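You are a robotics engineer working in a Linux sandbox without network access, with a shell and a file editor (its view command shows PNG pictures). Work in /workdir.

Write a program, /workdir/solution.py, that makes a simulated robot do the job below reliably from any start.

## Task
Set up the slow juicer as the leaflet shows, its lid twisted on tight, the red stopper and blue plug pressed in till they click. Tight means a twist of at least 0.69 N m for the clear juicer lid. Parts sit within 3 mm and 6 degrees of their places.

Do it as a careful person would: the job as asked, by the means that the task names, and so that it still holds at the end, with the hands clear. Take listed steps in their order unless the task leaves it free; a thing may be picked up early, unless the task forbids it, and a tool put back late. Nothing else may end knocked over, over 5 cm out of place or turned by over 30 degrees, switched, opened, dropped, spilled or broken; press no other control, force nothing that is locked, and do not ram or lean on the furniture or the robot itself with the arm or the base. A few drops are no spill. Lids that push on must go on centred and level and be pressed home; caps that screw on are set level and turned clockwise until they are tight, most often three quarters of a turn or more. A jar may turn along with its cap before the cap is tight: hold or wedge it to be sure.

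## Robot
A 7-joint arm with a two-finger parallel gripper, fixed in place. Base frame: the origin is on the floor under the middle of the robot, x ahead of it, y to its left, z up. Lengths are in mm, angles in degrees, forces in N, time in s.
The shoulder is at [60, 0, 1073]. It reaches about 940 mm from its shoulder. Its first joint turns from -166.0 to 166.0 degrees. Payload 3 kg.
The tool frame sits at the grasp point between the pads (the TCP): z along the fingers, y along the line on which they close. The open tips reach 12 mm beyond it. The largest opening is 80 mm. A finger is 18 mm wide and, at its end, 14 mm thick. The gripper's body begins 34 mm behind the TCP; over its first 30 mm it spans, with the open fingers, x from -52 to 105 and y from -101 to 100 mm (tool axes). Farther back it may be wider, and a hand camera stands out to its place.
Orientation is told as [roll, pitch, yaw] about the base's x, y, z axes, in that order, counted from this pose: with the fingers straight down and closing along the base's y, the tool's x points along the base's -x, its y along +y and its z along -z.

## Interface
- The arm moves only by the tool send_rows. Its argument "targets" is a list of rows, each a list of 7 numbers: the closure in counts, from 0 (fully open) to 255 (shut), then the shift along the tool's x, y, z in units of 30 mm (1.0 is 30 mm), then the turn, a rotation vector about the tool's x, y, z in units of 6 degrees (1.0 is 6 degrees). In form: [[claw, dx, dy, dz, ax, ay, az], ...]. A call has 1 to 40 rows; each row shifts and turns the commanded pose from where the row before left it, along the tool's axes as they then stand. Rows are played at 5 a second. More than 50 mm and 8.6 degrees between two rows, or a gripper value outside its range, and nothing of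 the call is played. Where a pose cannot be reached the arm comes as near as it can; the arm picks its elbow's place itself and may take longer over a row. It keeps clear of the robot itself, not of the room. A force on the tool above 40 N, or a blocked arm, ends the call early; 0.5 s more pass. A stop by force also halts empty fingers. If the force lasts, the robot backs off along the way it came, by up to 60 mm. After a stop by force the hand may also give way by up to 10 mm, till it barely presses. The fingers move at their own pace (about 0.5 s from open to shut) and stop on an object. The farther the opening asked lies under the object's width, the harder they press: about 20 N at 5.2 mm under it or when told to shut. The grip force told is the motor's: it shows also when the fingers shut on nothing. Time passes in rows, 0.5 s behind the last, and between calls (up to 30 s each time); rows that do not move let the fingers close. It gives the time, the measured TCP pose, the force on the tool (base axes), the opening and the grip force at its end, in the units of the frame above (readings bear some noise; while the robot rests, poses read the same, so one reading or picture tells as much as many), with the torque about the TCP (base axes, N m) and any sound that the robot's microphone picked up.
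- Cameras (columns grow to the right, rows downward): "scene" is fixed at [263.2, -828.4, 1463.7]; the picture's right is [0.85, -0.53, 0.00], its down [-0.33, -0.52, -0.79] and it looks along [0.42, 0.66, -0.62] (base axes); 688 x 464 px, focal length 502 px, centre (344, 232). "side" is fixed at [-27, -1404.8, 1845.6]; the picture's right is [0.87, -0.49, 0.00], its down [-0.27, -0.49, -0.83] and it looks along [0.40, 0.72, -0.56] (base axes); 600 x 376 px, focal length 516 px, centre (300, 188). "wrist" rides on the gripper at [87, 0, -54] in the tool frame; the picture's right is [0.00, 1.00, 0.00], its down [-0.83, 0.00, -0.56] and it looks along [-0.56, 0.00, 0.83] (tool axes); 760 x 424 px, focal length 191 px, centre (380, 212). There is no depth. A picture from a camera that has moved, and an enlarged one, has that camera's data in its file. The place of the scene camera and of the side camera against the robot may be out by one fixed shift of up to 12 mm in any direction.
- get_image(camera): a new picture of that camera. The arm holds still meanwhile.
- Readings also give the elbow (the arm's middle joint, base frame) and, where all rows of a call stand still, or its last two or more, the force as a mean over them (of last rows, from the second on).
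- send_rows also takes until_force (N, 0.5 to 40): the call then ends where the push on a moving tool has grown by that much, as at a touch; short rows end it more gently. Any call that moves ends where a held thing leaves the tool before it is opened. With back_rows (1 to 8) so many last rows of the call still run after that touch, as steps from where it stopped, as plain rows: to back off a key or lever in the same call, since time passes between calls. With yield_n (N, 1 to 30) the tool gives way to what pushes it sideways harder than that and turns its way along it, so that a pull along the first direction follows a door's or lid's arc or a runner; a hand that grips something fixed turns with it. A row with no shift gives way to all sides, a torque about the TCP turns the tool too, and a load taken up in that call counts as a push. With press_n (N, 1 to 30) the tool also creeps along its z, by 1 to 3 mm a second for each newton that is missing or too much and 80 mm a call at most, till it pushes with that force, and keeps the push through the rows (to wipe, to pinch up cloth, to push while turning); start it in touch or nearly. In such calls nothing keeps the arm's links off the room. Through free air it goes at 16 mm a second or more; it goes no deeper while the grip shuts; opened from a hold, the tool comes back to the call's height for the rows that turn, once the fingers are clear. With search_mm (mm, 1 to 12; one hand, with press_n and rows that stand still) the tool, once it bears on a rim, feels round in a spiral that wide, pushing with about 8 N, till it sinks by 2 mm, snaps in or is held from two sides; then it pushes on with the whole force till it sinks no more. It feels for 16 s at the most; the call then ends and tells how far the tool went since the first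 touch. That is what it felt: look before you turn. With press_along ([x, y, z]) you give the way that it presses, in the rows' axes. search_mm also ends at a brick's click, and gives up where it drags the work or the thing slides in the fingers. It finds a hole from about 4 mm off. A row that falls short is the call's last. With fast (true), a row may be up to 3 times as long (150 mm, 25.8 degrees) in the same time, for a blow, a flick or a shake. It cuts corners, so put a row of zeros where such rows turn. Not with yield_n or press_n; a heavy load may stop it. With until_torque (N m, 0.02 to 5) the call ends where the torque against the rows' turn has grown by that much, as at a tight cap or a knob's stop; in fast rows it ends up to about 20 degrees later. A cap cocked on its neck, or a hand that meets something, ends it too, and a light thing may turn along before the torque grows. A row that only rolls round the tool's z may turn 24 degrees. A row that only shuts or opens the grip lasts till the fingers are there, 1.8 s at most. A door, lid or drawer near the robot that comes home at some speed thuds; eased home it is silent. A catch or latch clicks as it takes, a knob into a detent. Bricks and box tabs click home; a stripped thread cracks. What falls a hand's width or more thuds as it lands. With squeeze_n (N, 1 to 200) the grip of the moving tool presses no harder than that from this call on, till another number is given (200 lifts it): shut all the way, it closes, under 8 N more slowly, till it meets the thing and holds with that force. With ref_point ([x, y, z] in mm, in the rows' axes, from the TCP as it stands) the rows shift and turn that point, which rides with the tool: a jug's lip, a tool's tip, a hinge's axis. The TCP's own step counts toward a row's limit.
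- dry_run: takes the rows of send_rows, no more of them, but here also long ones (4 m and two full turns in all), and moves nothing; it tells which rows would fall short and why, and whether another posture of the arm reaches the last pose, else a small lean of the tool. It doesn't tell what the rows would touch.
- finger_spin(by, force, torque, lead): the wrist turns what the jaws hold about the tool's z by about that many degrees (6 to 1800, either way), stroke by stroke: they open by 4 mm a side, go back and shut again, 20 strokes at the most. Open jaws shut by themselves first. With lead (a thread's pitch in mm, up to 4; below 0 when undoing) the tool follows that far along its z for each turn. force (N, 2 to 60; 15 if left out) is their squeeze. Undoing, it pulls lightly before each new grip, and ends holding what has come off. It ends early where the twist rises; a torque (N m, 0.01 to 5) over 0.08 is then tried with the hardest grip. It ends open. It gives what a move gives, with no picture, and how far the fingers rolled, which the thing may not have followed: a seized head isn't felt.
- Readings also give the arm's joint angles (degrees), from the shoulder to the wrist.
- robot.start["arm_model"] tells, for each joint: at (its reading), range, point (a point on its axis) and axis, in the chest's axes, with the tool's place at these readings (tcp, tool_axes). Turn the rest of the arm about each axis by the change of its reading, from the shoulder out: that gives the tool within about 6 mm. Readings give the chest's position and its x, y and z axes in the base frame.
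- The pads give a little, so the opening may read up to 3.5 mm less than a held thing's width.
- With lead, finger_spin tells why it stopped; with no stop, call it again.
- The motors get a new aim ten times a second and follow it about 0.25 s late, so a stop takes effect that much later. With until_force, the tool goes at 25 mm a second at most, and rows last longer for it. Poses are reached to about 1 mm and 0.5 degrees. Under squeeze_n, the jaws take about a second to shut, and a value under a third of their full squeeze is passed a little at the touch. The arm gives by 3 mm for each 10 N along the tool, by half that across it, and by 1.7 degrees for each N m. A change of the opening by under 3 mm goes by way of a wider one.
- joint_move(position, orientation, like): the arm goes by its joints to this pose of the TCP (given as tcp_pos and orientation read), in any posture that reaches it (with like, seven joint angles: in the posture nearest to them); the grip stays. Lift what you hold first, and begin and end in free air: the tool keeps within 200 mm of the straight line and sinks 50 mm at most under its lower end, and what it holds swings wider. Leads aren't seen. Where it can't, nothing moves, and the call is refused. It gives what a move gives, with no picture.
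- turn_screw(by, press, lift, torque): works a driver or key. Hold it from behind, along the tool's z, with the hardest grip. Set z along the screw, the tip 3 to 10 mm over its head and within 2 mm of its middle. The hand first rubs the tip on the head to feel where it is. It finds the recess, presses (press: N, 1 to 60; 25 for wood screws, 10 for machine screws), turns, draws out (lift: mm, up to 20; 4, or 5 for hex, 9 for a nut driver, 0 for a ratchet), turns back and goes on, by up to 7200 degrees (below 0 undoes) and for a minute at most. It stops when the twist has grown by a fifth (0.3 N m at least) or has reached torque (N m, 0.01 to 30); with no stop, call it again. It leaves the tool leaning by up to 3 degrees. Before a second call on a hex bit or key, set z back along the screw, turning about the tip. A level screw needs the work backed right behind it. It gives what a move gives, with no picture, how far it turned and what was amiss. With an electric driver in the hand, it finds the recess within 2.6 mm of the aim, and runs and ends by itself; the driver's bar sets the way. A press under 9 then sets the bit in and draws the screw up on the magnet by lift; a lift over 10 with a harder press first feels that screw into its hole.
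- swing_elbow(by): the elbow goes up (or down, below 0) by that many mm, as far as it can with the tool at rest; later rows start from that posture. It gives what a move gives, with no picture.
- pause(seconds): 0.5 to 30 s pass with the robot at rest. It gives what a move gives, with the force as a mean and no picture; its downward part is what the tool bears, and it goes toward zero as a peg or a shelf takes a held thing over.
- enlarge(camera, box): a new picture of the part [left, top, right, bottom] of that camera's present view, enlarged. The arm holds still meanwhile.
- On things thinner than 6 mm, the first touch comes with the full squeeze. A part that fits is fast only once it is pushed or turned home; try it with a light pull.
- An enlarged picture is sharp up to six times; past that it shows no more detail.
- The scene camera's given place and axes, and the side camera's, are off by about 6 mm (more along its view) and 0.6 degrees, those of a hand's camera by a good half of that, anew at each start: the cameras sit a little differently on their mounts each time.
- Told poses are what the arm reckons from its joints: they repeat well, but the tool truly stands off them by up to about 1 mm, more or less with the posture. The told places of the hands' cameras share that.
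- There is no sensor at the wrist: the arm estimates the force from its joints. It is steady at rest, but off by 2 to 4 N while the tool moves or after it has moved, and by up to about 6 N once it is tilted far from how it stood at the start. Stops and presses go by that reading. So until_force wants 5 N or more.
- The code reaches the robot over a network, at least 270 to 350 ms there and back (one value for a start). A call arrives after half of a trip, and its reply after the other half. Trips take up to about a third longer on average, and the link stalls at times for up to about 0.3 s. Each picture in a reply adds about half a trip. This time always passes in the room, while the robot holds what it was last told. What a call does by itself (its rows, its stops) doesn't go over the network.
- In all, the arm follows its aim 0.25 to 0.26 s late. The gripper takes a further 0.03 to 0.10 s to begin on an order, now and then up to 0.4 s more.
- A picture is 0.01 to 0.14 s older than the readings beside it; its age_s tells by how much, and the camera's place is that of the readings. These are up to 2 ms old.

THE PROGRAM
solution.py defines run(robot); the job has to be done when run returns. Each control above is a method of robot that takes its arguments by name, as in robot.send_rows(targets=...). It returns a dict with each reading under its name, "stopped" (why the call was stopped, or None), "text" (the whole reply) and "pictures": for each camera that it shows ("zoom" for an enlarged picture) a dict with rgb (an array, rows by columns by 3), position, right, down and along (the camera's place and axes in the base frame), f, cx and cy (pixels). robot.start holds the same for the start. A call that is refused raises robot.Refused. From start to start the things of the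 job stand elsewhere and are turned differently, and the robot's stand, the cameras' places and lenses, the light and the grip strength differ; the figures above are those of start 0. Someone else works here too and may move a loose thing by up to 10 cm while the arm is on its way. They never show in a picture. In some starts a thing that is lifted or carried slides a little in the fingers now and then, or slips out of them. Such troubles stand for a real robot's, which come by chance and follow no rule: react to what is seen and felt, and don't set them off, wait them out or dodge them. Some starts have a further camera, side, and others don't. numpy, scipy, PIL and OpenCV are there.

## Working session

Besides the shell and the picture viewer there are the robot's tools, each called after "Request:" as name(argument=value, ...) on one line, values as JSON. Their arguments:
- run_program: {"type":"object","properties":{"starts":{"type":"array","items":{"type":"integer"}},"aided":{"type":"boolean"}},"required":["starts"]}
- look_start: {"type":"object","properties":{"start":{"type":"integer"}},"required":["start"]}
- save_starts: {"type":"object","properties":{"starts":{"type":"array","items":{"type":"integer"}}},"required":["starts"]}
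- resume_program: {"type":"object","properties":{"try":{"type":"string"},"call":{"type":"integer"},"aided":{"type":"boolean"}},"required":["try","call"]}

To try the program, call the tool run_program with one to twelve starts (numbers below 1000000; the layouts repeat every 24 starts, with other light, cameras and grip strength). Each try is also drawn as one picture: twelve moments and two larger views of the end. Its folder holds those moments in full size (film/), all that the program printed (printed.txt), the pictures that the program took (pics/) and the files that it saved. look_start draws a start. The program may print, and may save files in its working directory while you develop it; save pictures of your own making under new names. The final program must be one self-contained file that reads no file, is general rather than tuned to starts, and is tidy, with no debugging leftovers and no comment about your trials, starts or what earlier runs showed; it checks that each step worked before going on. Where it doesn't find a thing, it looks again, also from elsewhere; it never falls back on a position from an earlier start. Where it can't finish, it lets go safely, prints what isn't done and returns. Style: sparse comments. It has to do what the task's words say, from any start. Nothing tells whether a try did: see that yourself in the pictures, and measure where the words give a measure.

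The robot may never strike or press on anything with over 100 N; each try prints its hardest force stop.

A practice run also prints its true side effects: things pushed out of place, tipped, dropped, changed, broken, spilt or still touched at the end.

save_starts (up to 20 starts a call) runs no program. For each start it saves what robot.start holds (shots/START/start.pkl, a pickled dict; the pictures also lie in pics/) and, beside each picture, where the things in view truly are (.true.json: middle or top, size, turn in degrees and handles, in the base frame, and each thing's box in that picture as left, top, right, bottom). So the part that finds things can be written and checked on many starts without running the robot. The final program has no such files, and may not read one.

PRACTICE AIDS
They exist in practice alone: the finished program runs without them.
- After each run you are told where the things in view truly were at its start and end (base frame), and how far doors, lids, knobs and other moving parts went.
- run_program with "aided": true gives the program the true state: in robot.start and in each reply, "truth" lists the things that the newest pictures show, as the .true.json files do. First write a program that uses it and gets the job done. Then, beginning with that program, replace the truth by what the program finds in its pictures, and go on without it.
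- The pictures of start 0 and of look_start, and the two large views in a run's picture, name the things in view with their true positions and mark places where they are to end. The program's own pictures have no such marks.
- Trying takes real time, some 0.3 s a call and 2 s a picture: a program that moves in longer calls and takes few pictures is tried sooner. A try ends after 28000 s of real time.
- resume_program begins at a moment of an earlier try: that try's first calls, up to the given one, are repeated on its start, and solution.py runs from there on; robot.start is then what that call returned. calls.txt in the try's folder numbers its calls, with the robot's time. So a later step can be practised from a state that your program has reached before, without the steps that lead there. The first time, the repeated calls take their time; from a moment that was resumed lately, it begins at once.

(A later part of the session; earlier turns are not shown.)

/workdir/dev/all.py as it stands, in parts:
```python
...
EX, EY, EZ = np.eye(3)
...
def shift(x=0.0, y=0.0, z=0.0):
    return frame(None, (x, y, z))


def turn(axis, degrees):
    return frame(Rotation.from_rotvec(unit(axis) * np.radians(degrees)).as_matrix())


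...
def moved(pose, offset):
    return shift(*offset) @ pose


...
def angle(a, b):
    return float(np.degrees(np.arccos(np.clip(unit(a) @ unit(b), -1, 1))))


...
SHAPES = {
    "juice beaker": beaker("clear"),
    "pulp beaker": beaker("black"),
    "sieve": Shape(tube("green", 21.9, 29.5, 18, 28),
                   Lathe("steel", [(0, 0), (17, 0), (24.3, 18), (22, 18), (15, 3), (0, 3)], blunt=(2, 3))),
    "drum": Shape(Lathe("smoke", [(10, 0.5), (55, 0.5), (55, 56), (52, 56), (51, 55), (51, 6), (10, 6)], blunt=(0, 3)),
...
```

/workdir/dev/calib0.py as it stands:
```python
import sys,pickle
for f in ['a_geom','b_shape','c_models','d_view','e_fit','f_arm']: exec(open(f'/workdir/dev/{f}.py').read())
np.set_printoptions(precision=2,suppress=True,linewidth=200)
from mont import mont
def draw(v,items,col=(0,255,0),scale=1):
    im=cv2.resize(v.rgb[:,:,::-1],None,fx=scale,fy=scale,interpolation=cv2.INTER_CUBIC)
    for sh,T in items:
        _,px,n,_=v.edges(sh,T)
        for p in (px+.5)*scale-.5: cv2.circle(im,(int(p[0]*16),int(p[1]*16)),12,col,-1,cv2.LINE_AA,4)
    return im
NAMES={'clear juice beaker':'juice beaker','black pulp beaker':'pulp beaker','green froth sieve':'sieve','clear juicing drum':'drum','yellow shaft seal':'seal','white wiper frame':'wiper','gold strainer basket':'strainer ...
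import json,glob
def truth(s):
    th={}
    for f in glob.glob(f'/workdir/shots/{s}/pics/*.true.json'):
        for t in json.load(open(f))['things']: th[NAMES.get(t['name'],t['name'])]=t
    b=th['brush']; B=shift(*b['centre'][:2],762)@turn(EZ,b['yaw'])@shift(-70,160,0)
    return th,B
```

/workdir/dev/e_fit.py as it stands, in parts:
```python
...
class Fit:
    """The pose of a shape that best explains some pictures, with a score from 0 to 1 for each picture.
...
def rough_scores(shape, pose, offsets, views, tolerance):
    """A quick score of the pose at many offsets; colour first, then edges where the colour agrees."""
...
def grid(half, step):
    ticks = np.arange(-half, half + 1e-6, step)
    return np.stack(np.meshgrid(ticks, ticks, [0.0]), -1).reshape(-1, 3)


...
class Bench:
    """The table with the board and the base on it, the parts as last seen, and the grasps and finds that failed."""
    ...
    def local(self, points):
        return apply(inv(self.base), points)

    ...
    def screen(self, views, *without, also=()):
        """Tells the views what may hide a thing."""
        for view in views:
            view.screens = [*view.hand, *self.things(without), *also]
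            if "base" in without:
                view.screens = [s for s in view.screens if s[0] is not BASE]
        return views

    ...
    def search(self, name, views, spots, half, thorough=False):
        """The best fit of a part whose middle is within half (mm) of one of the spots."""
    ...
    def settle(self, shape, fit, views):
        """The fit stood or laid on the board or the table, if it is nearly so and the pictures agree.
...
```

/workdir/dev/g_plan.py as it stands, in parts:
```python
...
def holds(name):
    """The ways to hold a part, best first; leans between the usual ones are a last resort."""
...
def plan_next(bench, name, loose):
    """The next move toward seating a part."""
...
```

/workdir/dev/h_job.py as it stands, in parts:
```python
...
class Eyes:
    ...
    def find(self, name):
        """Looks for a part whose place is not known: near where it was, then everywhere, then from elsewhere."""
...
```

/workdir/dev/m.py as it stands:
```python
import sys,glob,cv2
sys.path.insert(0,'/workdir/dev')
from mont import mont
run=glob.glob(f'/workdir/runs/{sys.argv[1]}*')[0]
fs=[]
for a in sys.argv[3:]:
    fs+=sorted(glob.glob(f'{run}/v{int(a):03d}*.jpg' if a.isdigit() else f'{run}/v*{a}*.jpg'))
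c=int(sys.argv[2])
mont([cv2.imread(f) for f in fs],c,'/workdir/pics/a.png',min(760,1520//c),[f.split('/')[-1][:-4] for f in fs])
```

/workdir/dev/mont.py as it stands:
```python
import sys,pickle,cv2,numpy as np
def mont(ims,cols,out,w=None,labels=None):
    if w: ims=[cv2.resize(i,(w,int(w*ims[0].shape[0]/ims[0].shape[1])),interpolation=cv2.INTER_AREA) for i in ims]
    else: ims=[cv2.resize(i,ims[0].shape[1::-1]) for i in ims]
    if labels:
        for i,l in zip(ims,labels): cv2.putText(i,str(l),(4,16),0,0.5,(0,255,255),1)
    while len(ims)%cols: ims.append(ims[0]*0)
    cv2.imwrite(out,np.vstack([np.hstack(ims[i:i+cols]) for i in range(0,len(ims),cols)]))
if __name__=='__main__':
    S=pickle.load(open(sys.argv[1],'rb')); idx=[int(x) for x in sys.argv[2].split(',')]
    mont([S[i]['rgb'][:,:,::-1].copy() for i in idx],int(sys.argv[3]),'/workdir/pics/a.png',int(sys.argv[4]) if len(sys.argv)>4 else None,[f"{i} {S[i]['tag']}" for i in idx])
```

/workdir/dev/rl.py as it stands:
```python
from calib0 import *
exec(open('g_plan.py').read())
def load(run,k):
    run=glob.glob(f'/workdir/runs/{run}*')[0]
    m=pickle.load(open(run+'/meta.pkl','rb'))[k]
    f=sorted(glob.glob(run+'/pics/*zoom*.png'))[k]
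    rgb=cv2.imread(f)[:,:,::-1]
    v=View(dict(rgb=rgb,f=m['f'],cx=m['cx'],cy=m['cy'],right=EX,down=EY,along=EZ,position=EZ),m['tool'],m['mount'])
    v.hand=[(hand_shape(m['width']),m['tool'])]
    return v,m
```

Request:
run_program(starts=[96,97,100,101,102,103])

```text
start 96: the program ran to its end; ended at 727 s after 326 calls; force stops 0; side effects: none; picture: runs/043_start96/film.png
truly, at the start (base frame, mm): clear juice beaker middle [593.0, 52.0, 791.0], turned -90.0 degrees; black pulp beaker middle [660.0, -509.0, 786.0], turned 139.0 degrees; green froth sieve middle [555.0, -488.0, 776.0], turned 4.0 degrees; clear juicing drum middle [818.0, 229.0, 790.0], turned 156.0 degrees; yellow shaft seal middle [634.0, -36.0, 768.0], turned 158.0 degrees; white wiper frame middle [609.0, 342.0, 794.0], turned -111.0 degrees; gold strainer basket middle [572.0, 180.0, 800.0], turned 136.0 degrees; brown auger middle [589.0, -216.0, 805.0], turned -163.0 degrees; red hopper middle [777.0, -459.0, 783.0], turned -60.0 degrees; black pusher middle [598.0, -371.0, 801.0], turned 12.0 degrees; orange cleaning brush middle [588.0, -140.0, 818.0], turned -90.0 degrees; clear juicer lid middle [751.0, -285.0, 810.0], turned -4.0 degrees; red spout stopper middle [502.0, 41.0, 762.0], turned 159.0 degrees; blue pulp plug middle [552.0, -101.0, 774.0], turned 124.0 degrees; beige prep board middle [688.0, -70.0, 767.0], turned -90.0 degrees; juicer motor base middle [748.0, -70.0, 820.0], turned -90.0 degrees
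truly, at the end (base frame, mm): clear juice beaker middle [749.0, 32.0, 799.0], turned 0.0 degrees; black pulp beaker middle [748.0, -171.0, 799.0], turned -103.0 degrees; green froth sieve middle [748.0, 30.0, 824.0], turned -6.0 degrees; clear juicing drum middle [748.0, -68.0, 870.0], turned -92.0 degrees; yellow shaft seal middle [748.0, -70.0, 854.0], turned -84.0 degrees; white wiper frame middle [748.0, -70.0, 880.0], turned 88.0 degrees; gold strainer basket middle [748.0, -70.0, 886.0], turned -45.0 degrees; brown auger middle [748.0, -70.0, 903.0], turned -89.0 degrees; red hopper middle [748.0, -69.0, 991.0], turned -70.0 degrees; black pusher middle [747.0, -70.0, 989.0], turned 43.0 degrees; orange cleaning brush middle [694.0, -138.0, 826.0], turned -110.0 degrees; clear juicer lid middle [748.0, -69.0, 936.0], turned -177.0 degrees; red spout stopper middle [751.0, 19.0, 888.0], turned -132.0 degrees; blue pulp plug middle [745.0, -155.0, 888.0], turned -49.0 degrees; juicer motor base middle [748.0, -70.0, 820.0], turned -90.0 degrees; beige prep board middle [688.0, -70.0, 767.0], turned -90.0 degrees
The juicer is set up.

start 97: the program ran to its end; ended at 1293 s after 591 calls; force stops 0; side effects: none; picture: runs/043_start97/film.png
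truly, at the start (base frame, mm): clear juice beaker middle [134.0, 365.0, 787.0], turned -120.0 degrees; black pulp beaker middle [523.0, 165.0, 779.0], turned -134.0 degrees; green froth sieve middle [373.0, 302.0, 776.0], turned 166.0 degrees; clear juicing drum middle [91.0, 863.0, 790.0], turned -64.0 degrees; yellow shaft seal middle [112.0, 474.0, 768.0], turned 102.0 degrees; white wiper frame middle [-144.0, 752.0, 794.0], turned 39.0 degrees; gold strainer basket middle [-4.0, 644.0, 800.0], turned -45.0 degrees; brown auger middle [257.0, 284.0, 805.0], turned 153.0 degrees; red hopper middle [555.0, 299.0, 783.0], turned 172.0 degrees; black pusher middle [395.0, 205.0, 801.0], turned -152.0 degrees; orange cleaning brush middle [197.0, 423.0, 818.0], turned -45.0 degrees; clear juicer lid middle [443.0, 445.0, 810.0], turned -45.0 degrees; red spout stopper middle [383.0, 595.0, 774.0], turned 120.0 degrees; blue pulp plug middle [311.0, 673.0, 774.0], turned -47.0 degrees
truly, at the end (base frame, mm): clear juice beaker middle [188.0, 657.0, 799.0], turned -53.0 degrees; black pulp beaker middle [332.0, 515.0, 799.0], turned -175.0 degrees; green froth sieve middle [188.0, 658.0, 824.0], turned -124.0 degrees; clear juicing drum middle [260.0, 587.0, 870.0], turned -45.0 degrees; yellow shaft seal middle [260.0, 586.0, 854.0], turned -115.0 degrees; white wiper frame middle [261.0, 586.0, 880.0], turned 136.0 degrees; gold strainer basket middle [-4.0, 644.0, 800.0], turned -45.0 degrees; brown auger middle [257.0, 284.0, 805.0], turned 154.0 degrees; red hopper middle [555.0, 299.0, 783.0], turned 172.0 degrees; black pusher middle [395.0, 205.0, 801.0], turned -152.0 degrees; orange cleaning brush middle [197.0, 423.0, 818.0], turned -45.0 degrees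; clear juicer lid middle [443.0, 446.0, 810.0], turned -45.0 degrees; red spout stopper middle [198.0, 648.0, 888.0], turned 71.0 degrees; blue pulp plug middle [322.0, 526.0, 888.0], turned -107.0 degrees; juicer motor base middle [260.0, 586.0, 820.0], turned -45.0 degrees; beige prep board middle [218.0, 543.0, 767.0], turned -45.0 degrees
Stopped, as the wiper does not go into its place. Not done: wiper, strainer, auger, lid, hopper, pusher, brush.

start 100: the program ran to its end; ended at 669 s after 312 calls; force stops 0; side effects: none; picture: runs/043_start100/film.png
truly, at the start (base frame, mm): clear juice beaker middle [211.0, 356.0, 786.0], turned 54.0 degrees; black pulp beaker middle [779.0, -69.0, 779.0], turned -151.0 degrees; green froth sieve middle [535.0, 70.0, 776.0], turned 100.0 degrees; clear juicing drum middle [316.0, 689.0, 790.0], turned -98.0 degrees; yellow shaft seal middle [396.0, 354.0, 768.0], turned -21.0 degrees; white wiper frame middle [131.0, 538.0, 794.0], turned 114.0 degrees; gold strainer basket middle [296.0, 452.0, 800.0], turned 48.0 degrees; brown auger middle [543.0, 191.0, 805.0], turned 30.0 degrees; red hopper middle [851.0, 96.0, 783.0], turned 105.0 degrees; black pusher middle [704.0, 55.0, 801.0], turned -166.0 degrees; orange cleaning brush middle [479.0, 211.0, 818.0], turned -45.0 degrees; clear juicer lid middle [725.0, 233.0, 810.0], turned -45.0 degrees; red spout stopper middle [293.0, 349.0, 774.0], turned 76.0 degrees; blue pulp plug middle [472.0, 125.0, 774.0], turned 90.0 degrees; juicer motor base middle [543.0, 373.0, 820.0], turned -45.0 degrees; beige prep board middle [501.0, 331.0, 767.0], turned -45.0 degrees
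truly, at the end (base frame, mm): clear juice beaker middle [472.0, 446.0, 799.0], turned 54.0 degrees; black pulp beaker middle [616.0, 302.0, 799.0], turned -151.0 degrees; green froth sieve middle [472.0, 446.0, 824.0], turned 150.0 degrees; clear juicing drum middle [542.0, 374.0, 870.0], turned -45.0 degrees; yellow shaft seal middle [543.0, 373.0, 854.0], turned 49.0 degrees; white wiper frame middle [544.0, 373.0, 880.0], turned 136.0 degrees; gold strainer basket middle [544.0, 373.0, 886.0], turned -132.0 degrees; brown auger middle [543.0, 373.0, 903.0], turned 80.0 degrees; red hopper middle [543.0, 374.0, 991.0], turned 34.0 degrees; black pusher middle [543.0, 375.0, 989.0], turned -175.0 degrees; orange cleaning brush middle [553.0, 287.0, 826.0], turned -65.0 degrees; clear juicer lid middle [543.0, 374.0, 936.0], turned 155.0 degrees; red spout stopper middle [481.0, 436.0, 888.0], turned -105.0 degrees; blue pulp plug middle [603.0, 313.0, 888.0], turned 160.0 degrees; juicer motor base middle [543.0, 373.0, 820.0], turned -45.0 degrees; beige prep board middle [501.0, 331.0, 767.0], turned -45.0 degrees
The juicer is set up.

start 101: the program ran to its end; ended at 677 s after 299 calls; force stops 0; side effects: none; picture: runs/043_start101/film.png
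truly, at the start (base frame, mm): clear juice beaker middle [418.0, 421.0, 791.0], turned -45.0 degrees; black pulp beaker middle [867.0, 54.0, 779.0], turned 83.0 degrees; green froth sieve middle [667.0, 179.0, 776.0], turned -45.0 degrees; clear juicing drum middle [511.0, 736.0, 787.0], turned 15.0 degrees; yellow shaft seal middle [594.0, 257.0, 768.0], turned 30.0 degrees; white wiper frame middle [211.0, 602.0, 794.0], turned -63.0 degrees; gold strainer basket middle [327.0, 472.0, 800.0], turned -54.0 degrees; brown auger middle [629.0, 105.0, 805.0], turned 171.0 degrees; red hopper middle [895.0, 211.0, 783.0], turned -114.0 degrees; black pusher middle [767.0, 115.0, 801.0], turned -94.0 degrees; orange cleaning brush middle [550.0, 281.0, 818.0], turned -45.0 degrees; clear juicer lid middle [796.0, 304.0, 810.0], turned -45.0 degrees; red spout stopper middle [436.0, 536.0, 774.0], turned -158.0 degrees; blue pulp plug middle [718.0, 240.0, 774.0], turned -112.0 degrees
truly, at the end (base frame, mm): clear juice beaker middle [543.0, 517.0, 799.0], turned 125.0 degrees; black pulp beaker middle [686.0, 372.0, 799.0], turned -138.0 degrees; green froth sieve middle [542.0, 518.0, 824.0], turned -94.0 degrees; clear juicing drum middle [613.0, 445.0, 870.0], turned -47.0 degrees; yellow shaft seal middle [614.0, 444.0, 854.0], turned -178.0 degrees; white wiper frame middle [614.0, 444.0, 880.0], turned 133.0 degrees; gold strainer basket middle [614.0, 445.0, 886.0], turned 126.0 degrees; brown auger middle [614.0, 444.0, 903.0], turned -159.0 degrees; red hopper middle [614.0, 445.0, 991.0], turned -145.0 degrees; black pusher middle [614.0, 444.0, 989.0], turned -64.0 degrees; orange cleaning brush middle [624.0, 358.0, 826.0], turned -95.0 degrees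; clear juicer lid middle [613.0, 445.0, 936.0], turned -68.0 degrees; red spout stopper middle [554.0, 509.0, 888.0], turned 120.0 degrees; blue pulp plug middle [672.0, 382.0, 888.0], turned -35.0 degrees; juicer motor base middle [614.0, 444.0, 820.0], turned -45.0 degrees; beige prep board middle [571.0, 402.0, 767.0], turned -45.0 degrees
The juicer is set up.

start 102: the program ran to its end; ended at 779 s after 319 calls; force stops 0; side effects: none; picture: runs/043_start102/film.png
truly, at the start (base frame, mm): clear juice beaker middle [286.0, 610.0, 791.0], turned 106.0 degrees; black pulp beaker middle [694.0, -30.0, 791.0], turned 48.0 degrees; green froth sieve middle [917.0, 22.0, 764.0], turned 132.0 degrees; clear juicing drum middle [450.0, 674.0, 790.0], turned 41.0 degrees; yellow shaft seal middle [648.0, 98.0, 768.0], turned -111.0 degrees; white wiper frame middle [204.0, 491.0, 794.0], turned -134.0 degrees; gold strainer basket middle [350.0, 432.0, 800.0], turned -45.0 degrees; brown auger middle [583.0, 161.0, 805.0], turned 153.0 degrees; red hopper middle [882.0, 126.0, 783.0], turned -45.0 degrees; black pusher middle [800.0, 8.0, 801.0], turned 118.0 degrees; orange cleaning brush middle [550.0, 211.0, 818.0], turned -45.0 degrees; clear juicer lid middle [740.0, 177.0, 810.0], turned -47.0 degrees; red spout stopper middle [402.0, 277.0, 774.0], turned 35.0 degrees; blue pulp plug middle [619.0, 232.0, 774.0], turned -155.0 degrees
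truly, at the end (base frame, mm): clear juice beaker middle [543.0, 446.0, 799.0], turned -165.0 degrees; black pulp beaker middle [686.0, 302.0, 799.0], turned 38.0 degrees; green froth sieve middle [542.0, 445.0, 824.0], turned 105.0 degrees; clear juicing drum middle [613.0, 374.0, 870.0], turned -46.0 degrees; yellow shaft seal middle [614.0, 373.0, 854.0], turned 9.0 degrees; white wiper frame middle [614.0, 372.0, 880.0], turned 137.0 degrees; gold strainer basket middle [614.0, 372.0, 886.0], turned 144.0 degrees; brown auger middle [614.0, 373.0, 903.0], turned 142.0 degrees; red hopper middle [613.0, 374.0, 991.0], turned -7.0 degrees; black pusher middle [614.0, 374.0, 989.0], turned 37.0 degrees; orange cleaning brush middle [624.0, 287.0, 826.0], turned -54.0 degrees; clear juicer lid middle [613.0, 373.0, 936.0], turned 133.0 degrees; red spout stopper middle [552.0, 437.0, 888.0], turned 135.0 degrees; blue pulp plug middle [673.0, 312.0, 889.0], turned -87.0 degrees; juicer motor base middle [614.0, 373.0, 820.0], turned -45.0 degrees; beige prep board middle [571.0, 331.0, 767.0], turned -45.0 degrees
The juicer is set up.

start 103: the program ran to its end; ended at 763 s after 327 calls; force stops 0; side effects: none; picture: runs/043_start103/film.png
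truly, at the start (base frame, mm): clear juice beaker middle [619.0, 479.0, 786.0], turned -33.0 degrees; black pulp beaker middle [901.0, -72.0, 779.0], turned -4.0 degrees; green froth sieve middle [571.0, 22.0, 776.0], turned 45.0 degrees; clear juicing drum middle [388.0, 583.0, 790.0], turned -149.0 degrees; yellow shaft seal middle [430.0, 181.0, 768.0], turned -103.0 degrees; white wiper frame middle [186.0, 486.0, 792.0], turned 95.0 degrees; gold strainer basket middle [310.0, 350.0, 800.0], turned 159.0 degrees; brown auger middle [721.0, -57.0, 805.0], turned 22.0 degrees; red hopper middle [813.0, -8.0, 783.0], turned 138.0 degrees; black pusher middle [928.0, 82.0, 801.0], turned 49.0 degrees; orange cleaning brush middle [550.0, 140.0, 818.0], turned -45.0 degrees; clear juicer lid middle [796.0, 163.0, 810.0], turned -45.0 degrees; red spout stopper middle [706.0, 124.0, 774.0], turned 162.0 degrees; blue pulp plug middle [681.0, 388.0, 774.0], turned -17.0 degrees
truly, at the end (base frame, mm): clear juice beaker middle [542.0, 374.0, 799.0], turned -131.0 degrees; black pulp beaker middle [686.0, 231.0, 799.0], turned 166.0 degrees; green froth sieve middle [543.0, 374.0, 824.0], turned 45.0 degrees; clear juicing drum middle [613.0, 304.0, 870.0], turned -47.0 degrees; yellow shaft seal middle [614.0, 303.0, 854.0], turned 56.0 degrees; white wiper frame middle [614.0, 304.0, 880.0], turned 135.0 degrees; gold strainer basket middle [614.0, 303.0, 886.0], turned -43.0 degrees; brown auger middle [614.0, 303.0, 903.0], turned 67.0 degrees; red hopper middle [614.0, 303.0, 991.0], turned 119.0 degrees; black pusher middle [614.0, 302.0, 989.0], turned 130.0 degrees; orange cleaning brush middle [624.0, 216.0, 826.0], turned -96.0 degrees; clear juicer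 lid middle [613.0, 303.0, 936.0], turned -136.0 degrees; red spout stopper middle [553.0, 367.0, 888.0], turned -121.0 degrees; blue pulp plug middle [672.0, 241.0, 888.0], turned -100.0 degrees; juicer motor base middle [614.0, 303.0, 820.0], turned -45.0 degrees; beige prep board middle [571.0, 260.0, 767.0], turned -45.0 degrees
The juicer is set up.
```

```bash
cd /workdir/dev && grep -n -i "wiper\|in hand\|down\|seated\|host" ../runs/043_start97/log.txt | sed -n '/MOVE wiper/,$p' | head -70 | cut -c1-200; python3 m.py 043_start97 3 37 38 39 40 41 42 43 44 45
```

```text
407:MOVE wiper True 1.82 0.0 23.3 t 530.0
410:  confirm wiper [1.3] [1.] d=[ 0.2 -1.  -0. ] tilt=0.1 yaw=-0.1
411:  view v048_wiper # 67
413:  confirm wiper [1.3 1.4] [1.  0.9] d=[-0.1  0.1  0.1] tilt=0.0 yaw=0.0
414:  view v049_wiper # 68
422:TROUBLE the wiper is not in the fingers t 550.6
428:locate wiper [None, 0.03, 0.12, 0.06] d=[ 0.2 -2.3 84.9] tilt=3.1 yaw=0.7
440:locate wiper [None, 0.48, 0.09] d=[-409.5  -37.4    0. ] tilt=0.4 yaw=58.4
443:    check wiper 0.82 1.0
445:MOVE wiper True 4.62 20.0 23.3 t 602.2
448:  confirm wiper [0.9] [1.] d=[-0.7 -1.5  4.8] tilt=0.5 yaw=-0.2
449:  view v050_wiper # 77
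451:  confirm wiper [0.8 0.9] [1. 1.] d=[-0.4 -0.4 -0.2] tilt=0.1 yaw=-0.1
452:  view v051_wiper # 78
460:  in hand 0.48 0.38 [0.7] tool [-0.2  0.  -0.1] d=[-0.1 -0.1  0. ] tilt=0.4 yaw=0.1 
461:  host 0.46 [0.7] d=[-0.1  0.2  0. ] tilt=0.0 yaw=0.0
462:  view v052_wiper_hover # 79
467:  down (0, 0) d=[-1.1  0.2  4.6] tilt=0.2 yaw=-0.1
471:  in hand 0.47 0.48 [0.7] tool [ 0.  -0.1 -0.2] d=[-0.1  0.1  0.2] tilt=0.2 yaw=0.1 
472:  host 0.47 [0.6] d=[-0.2  0.   0. ] tilt=0.0 yaw=0.0
473:  view v053_wiper_hover # 80
478:  down (0, 0) d=[-0.4 -0.4  4.6] tilt=0.3 yaw=-0.1
483:  down (2.5, 0) d=[-2.6  0.8 34.8] tilt=1.0 yaw=-0.4
488:  down (-2.5, 0) d=[ 2.2  2.1 38. ] tilt=0.3 yaw=-0.2
492:  in hand 0.12 0.5 [0.7] tool [-17.1  -2.1  -9.4] d=[-16.1 -10.7   3.1] tilt=16.2 yaw=4.2 SLID
495:  in hand 0.5 0.5 [0.7] tool [-0.2  0.5  0.2] d=[ 0.3 -0.4 -0.3] tilt=0.1 yaw=0.5 
496:  host 0.44 [0.6] d=[-0.5  0.1  0. ] tilt=0.0 yaw=0.0
497:  view v054_wiper_hover # 82
502:  down (0, 0) d=[-0.3  0.7  4.8] tilt=0.2 yaw=-0.1
507:  down (2.5, 0) d=[-2.4 -0.8  5. ] tilt=0.3 yaw=0.0
512:  down (-2.5, 0) d=[ 1.1  0.2 43.2] tilt=0.3 yaw=0.0
517:  down (0, 2.5) d=[ 0.3 -0.9  5.5] tilt=0.2 yaw=0.2
522:  down (0, -2.5) d=[-0.9  2.5 48.5] tilt=0.2 yaw=-0.2
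526:  in hand 0.47 0.48 [0.7] tool [ 0.  -0.8 -0.2] d=[-0.5  0.6  0.1] tilt=1.0 yaw=0.6 
527:  host 0.46 [0.7] d=[-0.6  0.3  0. ] tilt=0.0 yaw=-0.0
528:  view v055_wiper_hover # 83
533:  down (0, 0) d=[-0.7 -0.6  4.7] tilt=0.3 yaw=-0.1
538:  down (2.5, 0) d=[-2.3 -0.3 50.7] tilt=0.3 yaw=-0.1
543:  down (-2.5, 0) d=[ 3.3  2.2 47.5] tilt=0.3 yaw=-0.1
548:  down (0, 2.5) d=[ 1.1 -1.  52.6] tilt=0.0 yaw=-0.1
553:  down (0, -2.5) d=[-0.7  1.2 50.3] tilt=0.1 yaw=-0.1
558:  down (5, 0) d=[-4.4 -2.  52.9] tilt=0.3 yaw=-0.2
563:  down (-5, 0) d=[ 5.2  2.7 47.6] tilt=0.3 yaw=0.3
567:  in hand 0.21 0.43 [0.7] tool [-9.3  0.2 -7.2] d=[-9.7 -6.6  0.5] tilt=12.9 yaw=-1.8 SLID
570:  in hand 0.43 0.45 [0.7] tool [-0.1  0.5  0.3] d=[ 0.4 -0.4 -0.3] tilt=0.5 yaw=-0.7 
576:    check wiper 0.71 1.0
578:MOVE wiper True 3.02 10.0 23.3 t 792.4
581:  confirm wiper [0.9] [1.] d=[ 0.7  0.6 -0.6] tilt=0.3 yaw=-0.1
582:  view v056_wiper # 87
584:  confirm wiper [0.9 0.9] [1. 1.] d=[ 0.  -0.1  0.1] tilt=0.1 yaw=0.1
585:  view v057_wiper # 88
593:  in hand 0.49 0.48 [0.7] tool [-0.7 -0.3 -0.7] d=[-0.8 -0.2  0.6] tilt=0.6 yaw=0.5 
594:  host 0.5 [0.6] d=[-0.5  0.2  0. ] tilt=0.0 yaw=-0.0
595:  view v058_wiper_hover # 89
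600:  down (0, 0) d=[0.9 0.8 4.5] tilt=0.2 yaw=-0.1
604:  in hand 0.5 0.49 [0.8] tool [-0.1  0.1 -0.1] d=[-0.  -0.1  0.1] tilt=0.1 yaw=0.0 
605:  host 0.52 [0.6] d=[0.  0.3 0. ] tilt=0.0 yaw=0.0
606:  view v059_wiper_hover # 90
611:  down (0, 0) d=[0.8 0.5 4.7] tilt=0.3 yaw=-0.1
616:  down (2.5, 0) d=[-2.  -1.3  4.7] tilt=0.5 yaw=-0.2
621:  down (-2.5, 0) d=[ 1.2  2.6 48.9] tilt=0.5 yaw=0.1
625:  in hand 0.25 0.36 [0.8] tool [ 6.4 -2.5  3.1] d=[ 3.7  6.3 -2. ] tilt=7.8 yaw=-0.2 SLID
628:  in hand 0.34 0.44 [0.8] tool [ 1.1 -0.1 -3.9] d=[0.6 0.9 3.9] tilt=0.6 yaw=0.2 SLID
629:  host 0.46 [0.6] d=[0.2 0.1 0. ] tilt=0.0 yaw=-0.0
630:  view v060_wiper_hover # 92
634:  down (0, 0) d=[-0.2 -0.9  4.3] tilt=0.2 yaw=0.1
637:  seated wiper 0.66 [1.] d=[-0.8 -1.2  1.2] tilt=0.2 yaw=0.1
638:  view v061_wiper_seated # 93
642:  seated again wiper [0.8 0.9] d=[-0.9 -1.4  4.5] tilt=0.1 yaw=0.1
643:  view v062_wiper_again # 94
```

View /workdir/pics/a.png

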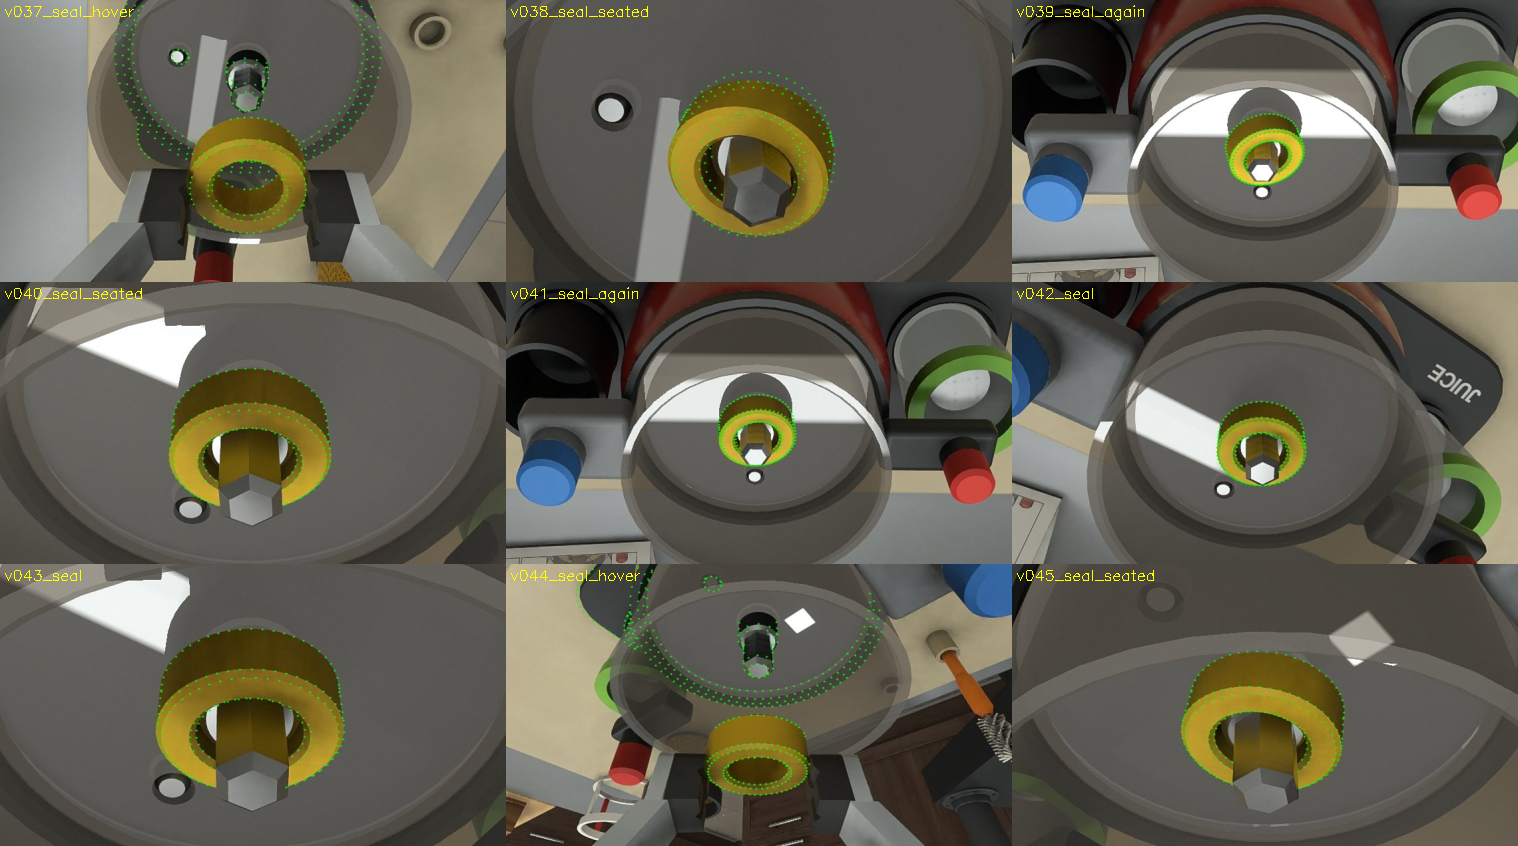

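```bash
cd /workdir/dev && python3 s.py 043_start97 -v 528 610 -r | cut -c1-200; python3 m.py 043_start97 2 49 50 51 52 61 62
```

```text
. 530.0 p [-81.4, 737.6, 1092.8] F [0.3, 1.0, -0.2] w 20.8 0.1 |
travel err d=[-1.7 -1. -0.8] tilt=0.1 yaw=-0.0 strain 0.72 elbow [13.6 3.5 -1.4] [94.2, 42.7, 12.4, 52.7, -8.4, 85.3, 59.0]
MOVE wiper True 1.82 0.0 23.3 t 530.0
. 537.1 p [-162.6, 706.9, 910.9] F [1.4, 1.1, 1.5] w 23.8 0.0 |
travel err d=[-1.7 1.3 1.1] tilt=0.2 yaw=0.1 strain 0.0 elbow [ 57. 17.9 -11.4] [87.6, 48.1, 28.3, 75.4, -23.3, 62.1, -40.3]
confirm wiper [1.3] [1.] d=[ 0.2 -1. -0. ] tilt=0.1 yaw=-0.1
view v048_wiper # 67
. 540.6 p [-159.7, 707.3, 870.7] F [2.7, 1.7, 0.5] w 23.8 0.0 |
confirm wiper [1.3 1.4] [1. 0.9] d=[-0.1 0.1 0.1] tilt=0.0 yaw=0.0
view v049_wiper # 68
. 542.6 p [-160.0, 706.5, 860.5] F [1.3, 2.8, 0.8] w 23.8 0.0 |
. 544.8 p [-159.4, 707.3, 825.9] F [1.2, 1.1, 0.6] w 23.8 0.2 |
grasp err d=[ 0.3 -0.4 -0.2] tilt=0.2 yaw=-0.4
. 546.0 p [-159.4, 707.3, 826.1] F [1.4, 1.1, 0.6] w 4.0 28.4 | 
. 547.5 p [-158.9, 707.5, 861.0] F [1.8, -0.3, -0.1] w 4.0 27.7 |
. 550.6 p [58.1, 642.4, 1000.7] F [1.4, 0.2, 0.3] w 0.0 22.0 | stopped in row 11: the held thing left the tool; the commanded pose is now the measured one
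travel err d=[ -7. 162.6 -23.6] tilt=0.2 yaw=-35.2 strain 0.0 elbow [33.3 0.4 -2.6] [70.5, 21.1, 22.0, 102.4, -9.0, 57.9, -15.3]
TROUBLE the wiper is not in the fingers t 550.6
. 552.8 p [54.8, 642.0, 1036.1] F [0.5, 0.0, 1.3] w 0.0 21.7 |
. 555.8 p [-3.2, 707.6, 1092.1] F [-0.1, 2.1, 0.8] w 0.0 21.8 |
travel err d=[-0.1 -0.5 -0.1] tilt=0.3 yaw=-0.0 strain 0.05 elbow [23.8 3.2 -2.1] [83.7, 31.0, 16.0, 72.8, -8.6, 77.4, 54.4]
. 558.4 p [123.8, 580.7, 1090.7] F [2.2, 0.4, -1.2] w 0.0 21.8 |
travel err d=[-0.3 -0.1 1.3] tilt=0.4 yaw=0.2 strain 0.0 elbow [ 6.5 -0.3 0.2] [70.1, 5.6, 14.1, 108.7, -1.1, 65.9, 39.7]
locate wiper [None, 0.03, 0.12, 0.06] d=[ 0.2 -2.3 84.9] tilt=3.1 yaw=0.7
. 573.6 p [-83.2, 742.6, 1092.2] F [1.1, 2.0, 0.0] w 0.0 21.9 |
travel err d=[ 0.4 0.6 -0.2] tilt=0.3 yaw=-0.2 strain 0.81 elbow [15.6 3.6 -1.1] [93.2, 45.3, 15.5, 48.7, -11.2, 87.2, 59.7]
. 575.9 p [48.1, 655.9, 1090.8] F [1.1, 0.6, -0.1] w 0.0 22.3 |
travel err d=[0.2 0.1 1.2] tilt=0.3 yaw=-0.0 strain 0.0 elbow [20.1 0.8 -0.8] [77.4, 19.1, 16.0, 90.7, -5.2, 70.9, 49.2]
. 578.6 p [189.6, 513.4, 1091.8] F [1.8, 0.6, -0.4] w 0.0 21.9 |
travel err d=[ 0.7 -0.7 0.2] tilt=0.4 yaw=-0.0 strain 0.0 elbow [-3.8 1.5 0. ] [65.1, -4.0, 10.3, 120.1, 1.2, 63.9, 29.9]
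. 581.2 p [330.5, 371.9, 1093.4] F [1.6, 1.1, 0.5] w 0.0 21.8 |
travel err d=[ 1. -0.4 -1.4] tilt=0.1 yaw=-0.0 strain 0.0 elbow [ 5. -3.2 -0.4] [57.8, -16.2, -3.5, 132.9, -1.2, 63.1, 10.0]
leaflet 0.63 d=[276.2 169.7 -12. ] tilt=0.0 yaw=3.8
. 584.6 p [471.6, 231.4, 1091.8] F [1.2, 1.0, 0.3] w 0.0 21.7 |
travel err d=[0.4 0.5 0.2] tilt=0.2 yaw=0.1 strain 0.0 elbow [ 11.6 -20.2 -0.4] [47.1, -14.5, -16.6, 130.9, -4.8, 63.0, -11.8]
locate wiper [None, 0.48, 0.09] d=[-409.5 -37.4 0. ] tilt=0.4 yaw=58.4
. 602.2 p [-86.3, 743.1, 1093.6] F [0.9, 1.4, 1.3] w 0.0 22.0 |
travel err d=[-1.9 0.5 -1.6] tilt=0.1 yaw=0.3 strain 0.81 elbow [17.4 3.8 -3.1] [92.4, 45.9, 17.7, 48.0, -12.7, 87.6, 60.9]
MOVE wiper True 4.62 20.0 23.3 t 602.2
```

View /workdir/pics/a.png

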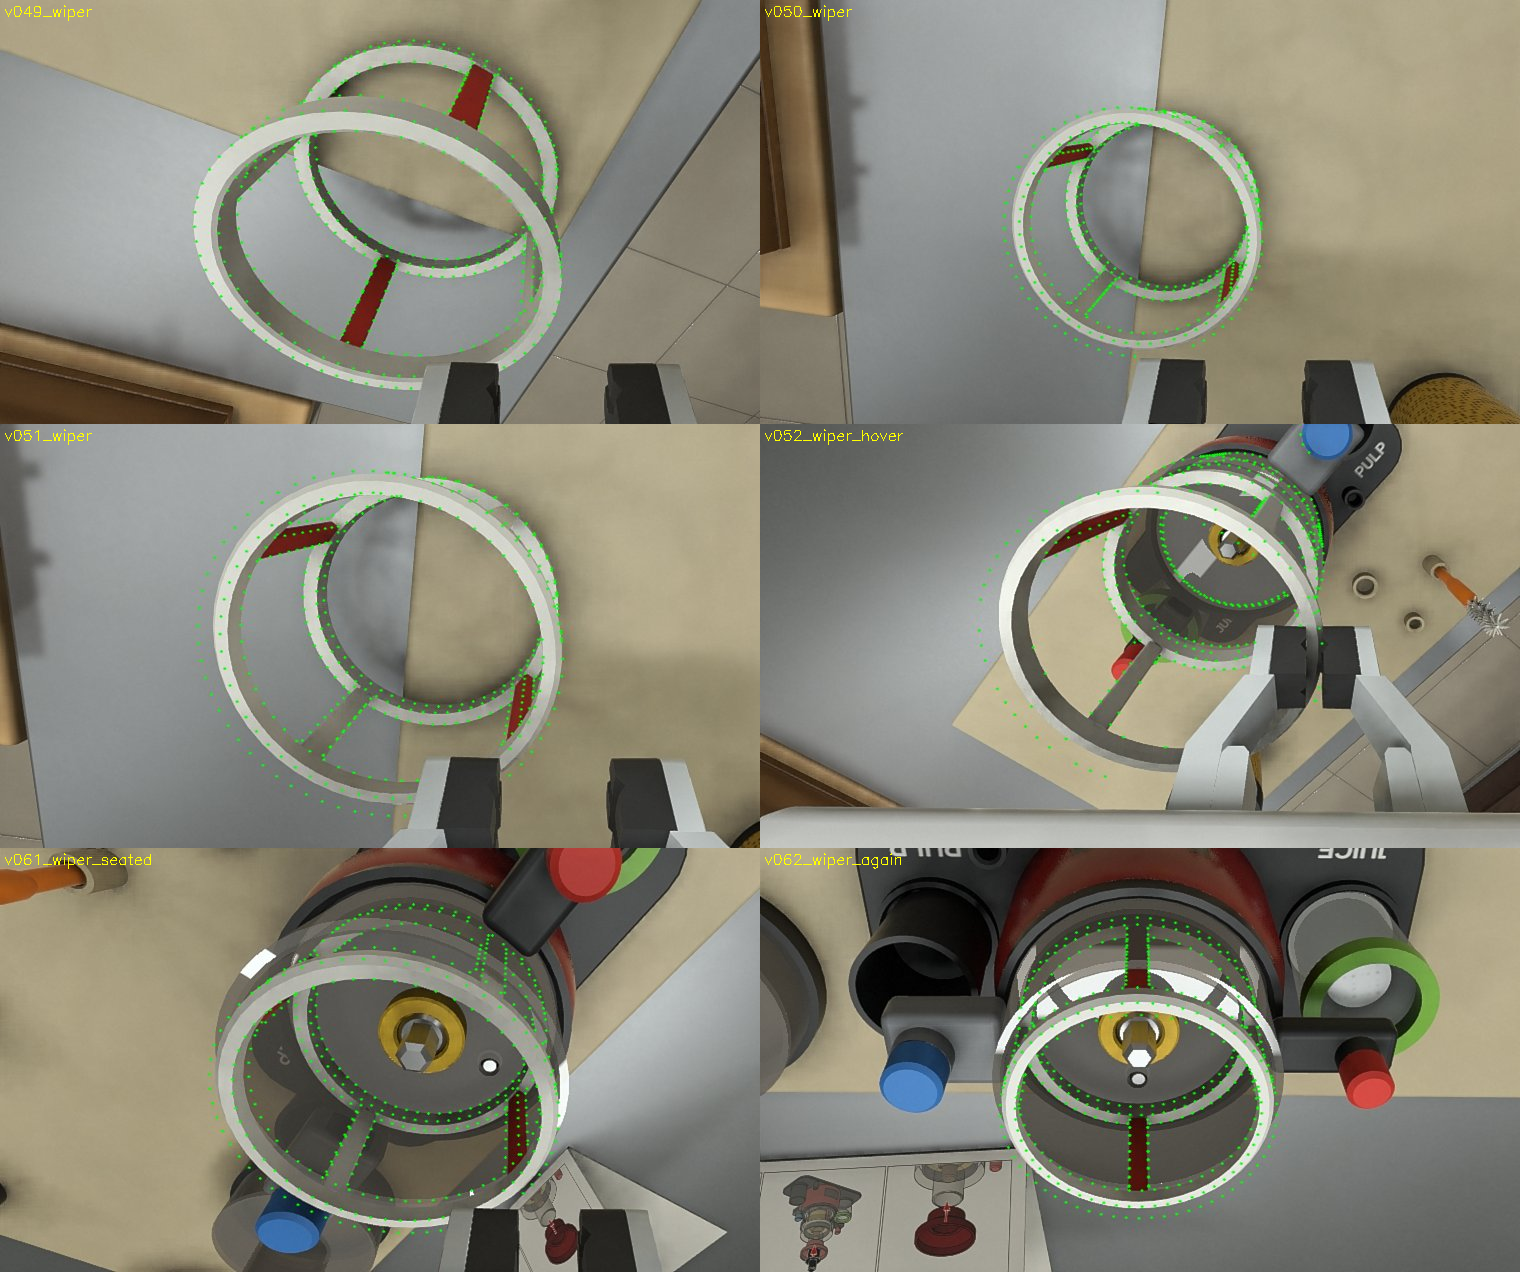

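```bash
cd /workdir/dev && cat > t46.py <<'EOF'
from rl import *
import re,sys,time
r='043_start97'
M=pickle.load(open(glob.glob(f'/workdir/runs/{r}*')[0]+'/meta.pkl','rb'))
def both(r,k,M,name='wiper'):
    m=M[k]; b=Bench(m['base'],m['leaflet'],m['parts']); shape=SHAPES[name]; pose=b.parts[name]
    views=b.screen([load(r,k)[0]],name); offsets=grid(10,2); starts=[pose]
    for stance in (pose, pose @ shift(z=shape.height) @ turn(EX, 180)):
        starts.append(moved(stance, offsets[rough_scores(shape, stance, offsets, views[-1:], 1.5).argmax()]))
    return [b.settle(shape, Fit(shape, s, views, 4), views) for s in starts],b
for k in (67,68,77,78,87,88):
    fits,b=both(r,k,M); print(k,[(round(f.score/0.6,2),round(f.pose[2,3],1)) for f in fits])
fits,b=both(r,77,M); b.parts['wiper']=fits[2].pose
loose=M[77]['loose']
for i in range(4):
    t=time.time(); mv=plan_next(b,'wiper',loose)
    print(mv.name,mv.final,mv.cost,round(time.time()-t,1))
    if not mv.name: break
    print('  lean in part',angle(mv.hold.pose[:3,2],-EZ),'pick lean',angle((b.parts[mv.name]@mv.hold.pose)[:3,2],-EZ),'drop lean',angle((mv.goal@mv.hold.pose)[:3,2],-EZ),'goal tilt',angle(mv.goal[:3,2],EZ),b.local(mv.goal[:3,3]))
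    if mv.final: break
    b.parts[mv.name]=mv.goal
print([(round(angle(h.pose[:3,2],-EZ)),round(h.cost,1)) for h in holds('wiper')])
EOF
python3 t46.py
```

```text
67 [(1.17, np.float64(762.0)), (1.17, np.float64(762.0)), (0.8, np.float64(826.2))]
68 [(1.24, np.float64(762.2)), (1.24, np.float64(762.2)), (0.89, np.float64(823.1))]
77 [(0.54, np.float64(762.1)), (0.78, np.float64(766.8)), (0.98, np.float64(826.8))]
78 [(0.85, np.float64(766.5)), (0.85, np.float64(766.5)), (1.05, np.float64(826.6))]
87 [(0.78, np.float64(766.1)), (0.78, np.float64(766.1)), (0.98, np.float64(826.1))]
88 [(0.87, np.float64(766.2)), (0.87, np.float64(766.2)), (1.06, np.float64(826.2))]
None False inf 3.7
[(0, 0.0), (0, 0.0), (10, 0.4), (10, 0.4), (10, 0.4), (10, 0.4), (20, 0.8), (20, 0.8), (20, 0.8), (20, 0.8), (0, 0.9), (0, 0.9), (32, 1.3), (32, 1.3), (32, 1.3), (32, 1.3), (10, 1.3), (10, 1.3), (10, 1.3), (10, 1.3), (20, 1.7), (20, 1.7), (20, 1.7), (20, 1.7), (32, 2.2), (32, 2.2), (32, 2.2), (32, 2.2), (5, 10.2), (5, 10.2), (5, 10.2), (5, 10.2), (15, 10.6), (15, 10.6), (15, 10.6), (15, 10.6), (26, 11.0), (26, 11.0), (26, 11.0), (26, 11.0), (5, 11.1), (5, 11.1), (5, 11.1), (5, 11.1), (15, 11.5), (15, 11.5), (15, 11.5), (15, 11.5), (38, 11.5), (38, 11.5), (26, 11.9), (26, 11.9), (26, 11.9), (26, 11.9), (38, 12.4), (38, 12.4), (38, 12.4), (38, 12.4)]
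```

```bash
cd /workdir/dev && python3 - <<'EOF'
import glob,re
n=0;runs=0
for run in sorted(glob.glob('/workdir/runs/0[34]*')):
    try: L=open(run+'/log.txt').read().split('\n')
    except: continue
    runs+=1
    for i,l in enumerate(L):
        m=re.match(r'TROUBLE the (.*) is not in the fingers',l)
        if m:
            n+=1
            loc=''; z=[x for x in L[:i] if x.startswith('    . ')][-1]
            for x in L[i+1:]:
                if x.startswith('locate '+m.group(1)): loc=x
                if x.startswith('MOVE'): break
            print(run.split('/')[-1],m.group(1),re.search(r'p \[.*?, .*?, (.*?)\]',z).group(1),re.sub(r'\s+',' ',loc[loc.find('d='):]),'|',open(run+'/printed.txt').read().strip()[-200:][:40])
print(n,runs)
EOF
```

```text
033_start24 strainer 1028.9 d=[-227.3 -163.6 -0.1] tilt=0.1 yaw=-0.0 | The juicer is set up.
033_start26 hopper 1055.1 d=[366.2 12.7 0. ] tilt=0.1 yaw=0.0 | The juicer is set up.
033_start26 pusher 1125.9 d=[463.2 -26.8 -12. ] tilt=0.1 yaw=-0.0 | The juicer is set up.
033_start26 pusher 854.1 d=[459. -42.6 7.4] tilt=81.6 yaw=-100.0 | The juicer is set up.
033_start27 plug 950.7 d=[ -15.8 -153.3 12.6] tilt=91.4 yaw=-37.5 | The juicer is set up.
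033_start28 lid 1010.0 d=[ 1.8 -6.4 129.4] tilt=3.4 yaw=0.4 | Stopped, as the lid does not go into its
033_start30 juice beaker 922.2 d=[-401.6 -66.3 0. ] tilt=0.2 yaw=-0.0 | Stopped, as the lid does not go into its
033_start30 strainer 1005.0 d=[ 3.7 1.5 99. ] tilt=0.6 yaw=0.1 | Stopped, as the lid does not go into its
033_start30 lid 1010.1 d=[ 1.7 -7. 130.4] tilt=3.5 yaw=0.2 | Stopped, as the lid does not go into its
033_start33 stopper 947.1 d=[-180.4 -71.9 0.1] tilt=0.0 yaw=0.0 | The juicer is set up.
033_start33 wiper 1001.2 d=[-358. -150.5 0. ] tilt=0.0 yaw=18.7 | The juicer is set up.
038_start33 pusher 1128.2 d=[477.1 30.7 7.5] tilt=81.5 yaw=39.8 | Stopped, as the hand cannot get at the p
038_start37 drum 989.3 d=[-291.8 118.2 -0.6] tilt=9.9 yaw=145.4 | The juicer is set up.
038_start37 strainer 874.2 d=[-199.6 -139.6 -0. ] tilt=0.1 yaw=0.0 | The juicer is set up.
038_start38 drum 962.5 d=[-196.3 112.6 -0.2] tilt=0.6 yaw=-80.4 | Stopped, as the pusher was not found. No
038_start38 pusher 1123.5 d=[ -4.1 -4.6 187.9] tilt=1.3 yaw=120.2 | Stopped, as the pusher was not found. No
038_start39 pusher 866.8 d=[ 381.1 -162.7 -0. ] tilt=0.0 yaw=-90.0 | The juicer is set up.
038_start43 pusher 867.4 d=[ 320.6 -105.5 0. ] tilt=0.1 yaw=-0.0 | The juicer is set up.
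039_start52 brush 896.7 d=[ 71.2 -160.2 0. ] tilt=0.1 yaw=0.0 | The juicer is set up.
039_start59 stopper 872.7  | Stopped, as the brush has shifted. Not d
039_start59 lid 880.6 d=[228.5 27.1 0. ] tilt=0.0 yaw=0.0 | Stopped, as the brush has shifted. Not d
040_start65 auger 876.6 d=[ 134.9 -150. 0. ] tilt=0.2 yaw=0.0 | The juicer is set up.
041_start107 drum 934.4 d=[-240.3 101.1 -0.5] tilt=0.2 yaw=89.6 | The juicer is set up.
041_start73 drum 966.5 d=[-259.6 16.6 -0.5] tilt=0.1 yaw=-15.1 | Stopped, as the hand cannot get at the s
041_start73 seal 953.0 d=[ -1.7 -84. 5.7] tilt=16.2 yaw=-1.5 | Stopped, as the hand cannot get at the s
041_start77 drum 841.0 d=[-276.2 124.7 -0.4] tilt=9.0 yaw=58.4 | The juicer is set up.
041_start77 pusher 1123.8 d=[203.3 -75.8 19.7] tilt=82.4 yaw=-40.4 | The juicer is set up.
041_start79 drum 963.8 d=[-246.3 12.4 -0.5] tilt=0.1 yaw=-75.4 | The juicer is set up.
042_start86 juice beaker 863.7 d=[-219.1 -22.7 0. ] tilt=0.3 yaw=0.0 | The juicer is set up.
042_start86 pusher 893.2 d=[ 380.5 -178.7 -0. ] tilt=0.1 yaw=0.0 | The juicer is set up.
042_start86 pusher 961.9 d=[ 228.4 -108.2 -0. ] tilt=0.1 yaw=0.0 | The juicer is set up.
042_start89 pusher 1027.7 d=[ 274.7 -115.3 0. ] tilt=0.1 yaw=-0.0 | The juicer is set up.
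042_start90 plug 943.0 d=[-383.3 -107.3 13.1] tilt=92.8 yaw=-130.9 | The juicer is set up.
042_start97 pulp beaker 833.7 d=[ 496.3 -113.8 -12. ] tilt=0.1 yaw=-0.0 | The juicer is set up.
043_start97 seal 953.0 d=[ -18.3 -121.5 0. ] tilt=0.0 yaw=0.0 | Stopped, as the wiper does not go into i
043_start97 wiper 1000.7 d=[-409.5 -37.4 0. ] tilt=0.4 yaw=58.4 | Stopped, as the wiper does not go into i
36 83
```

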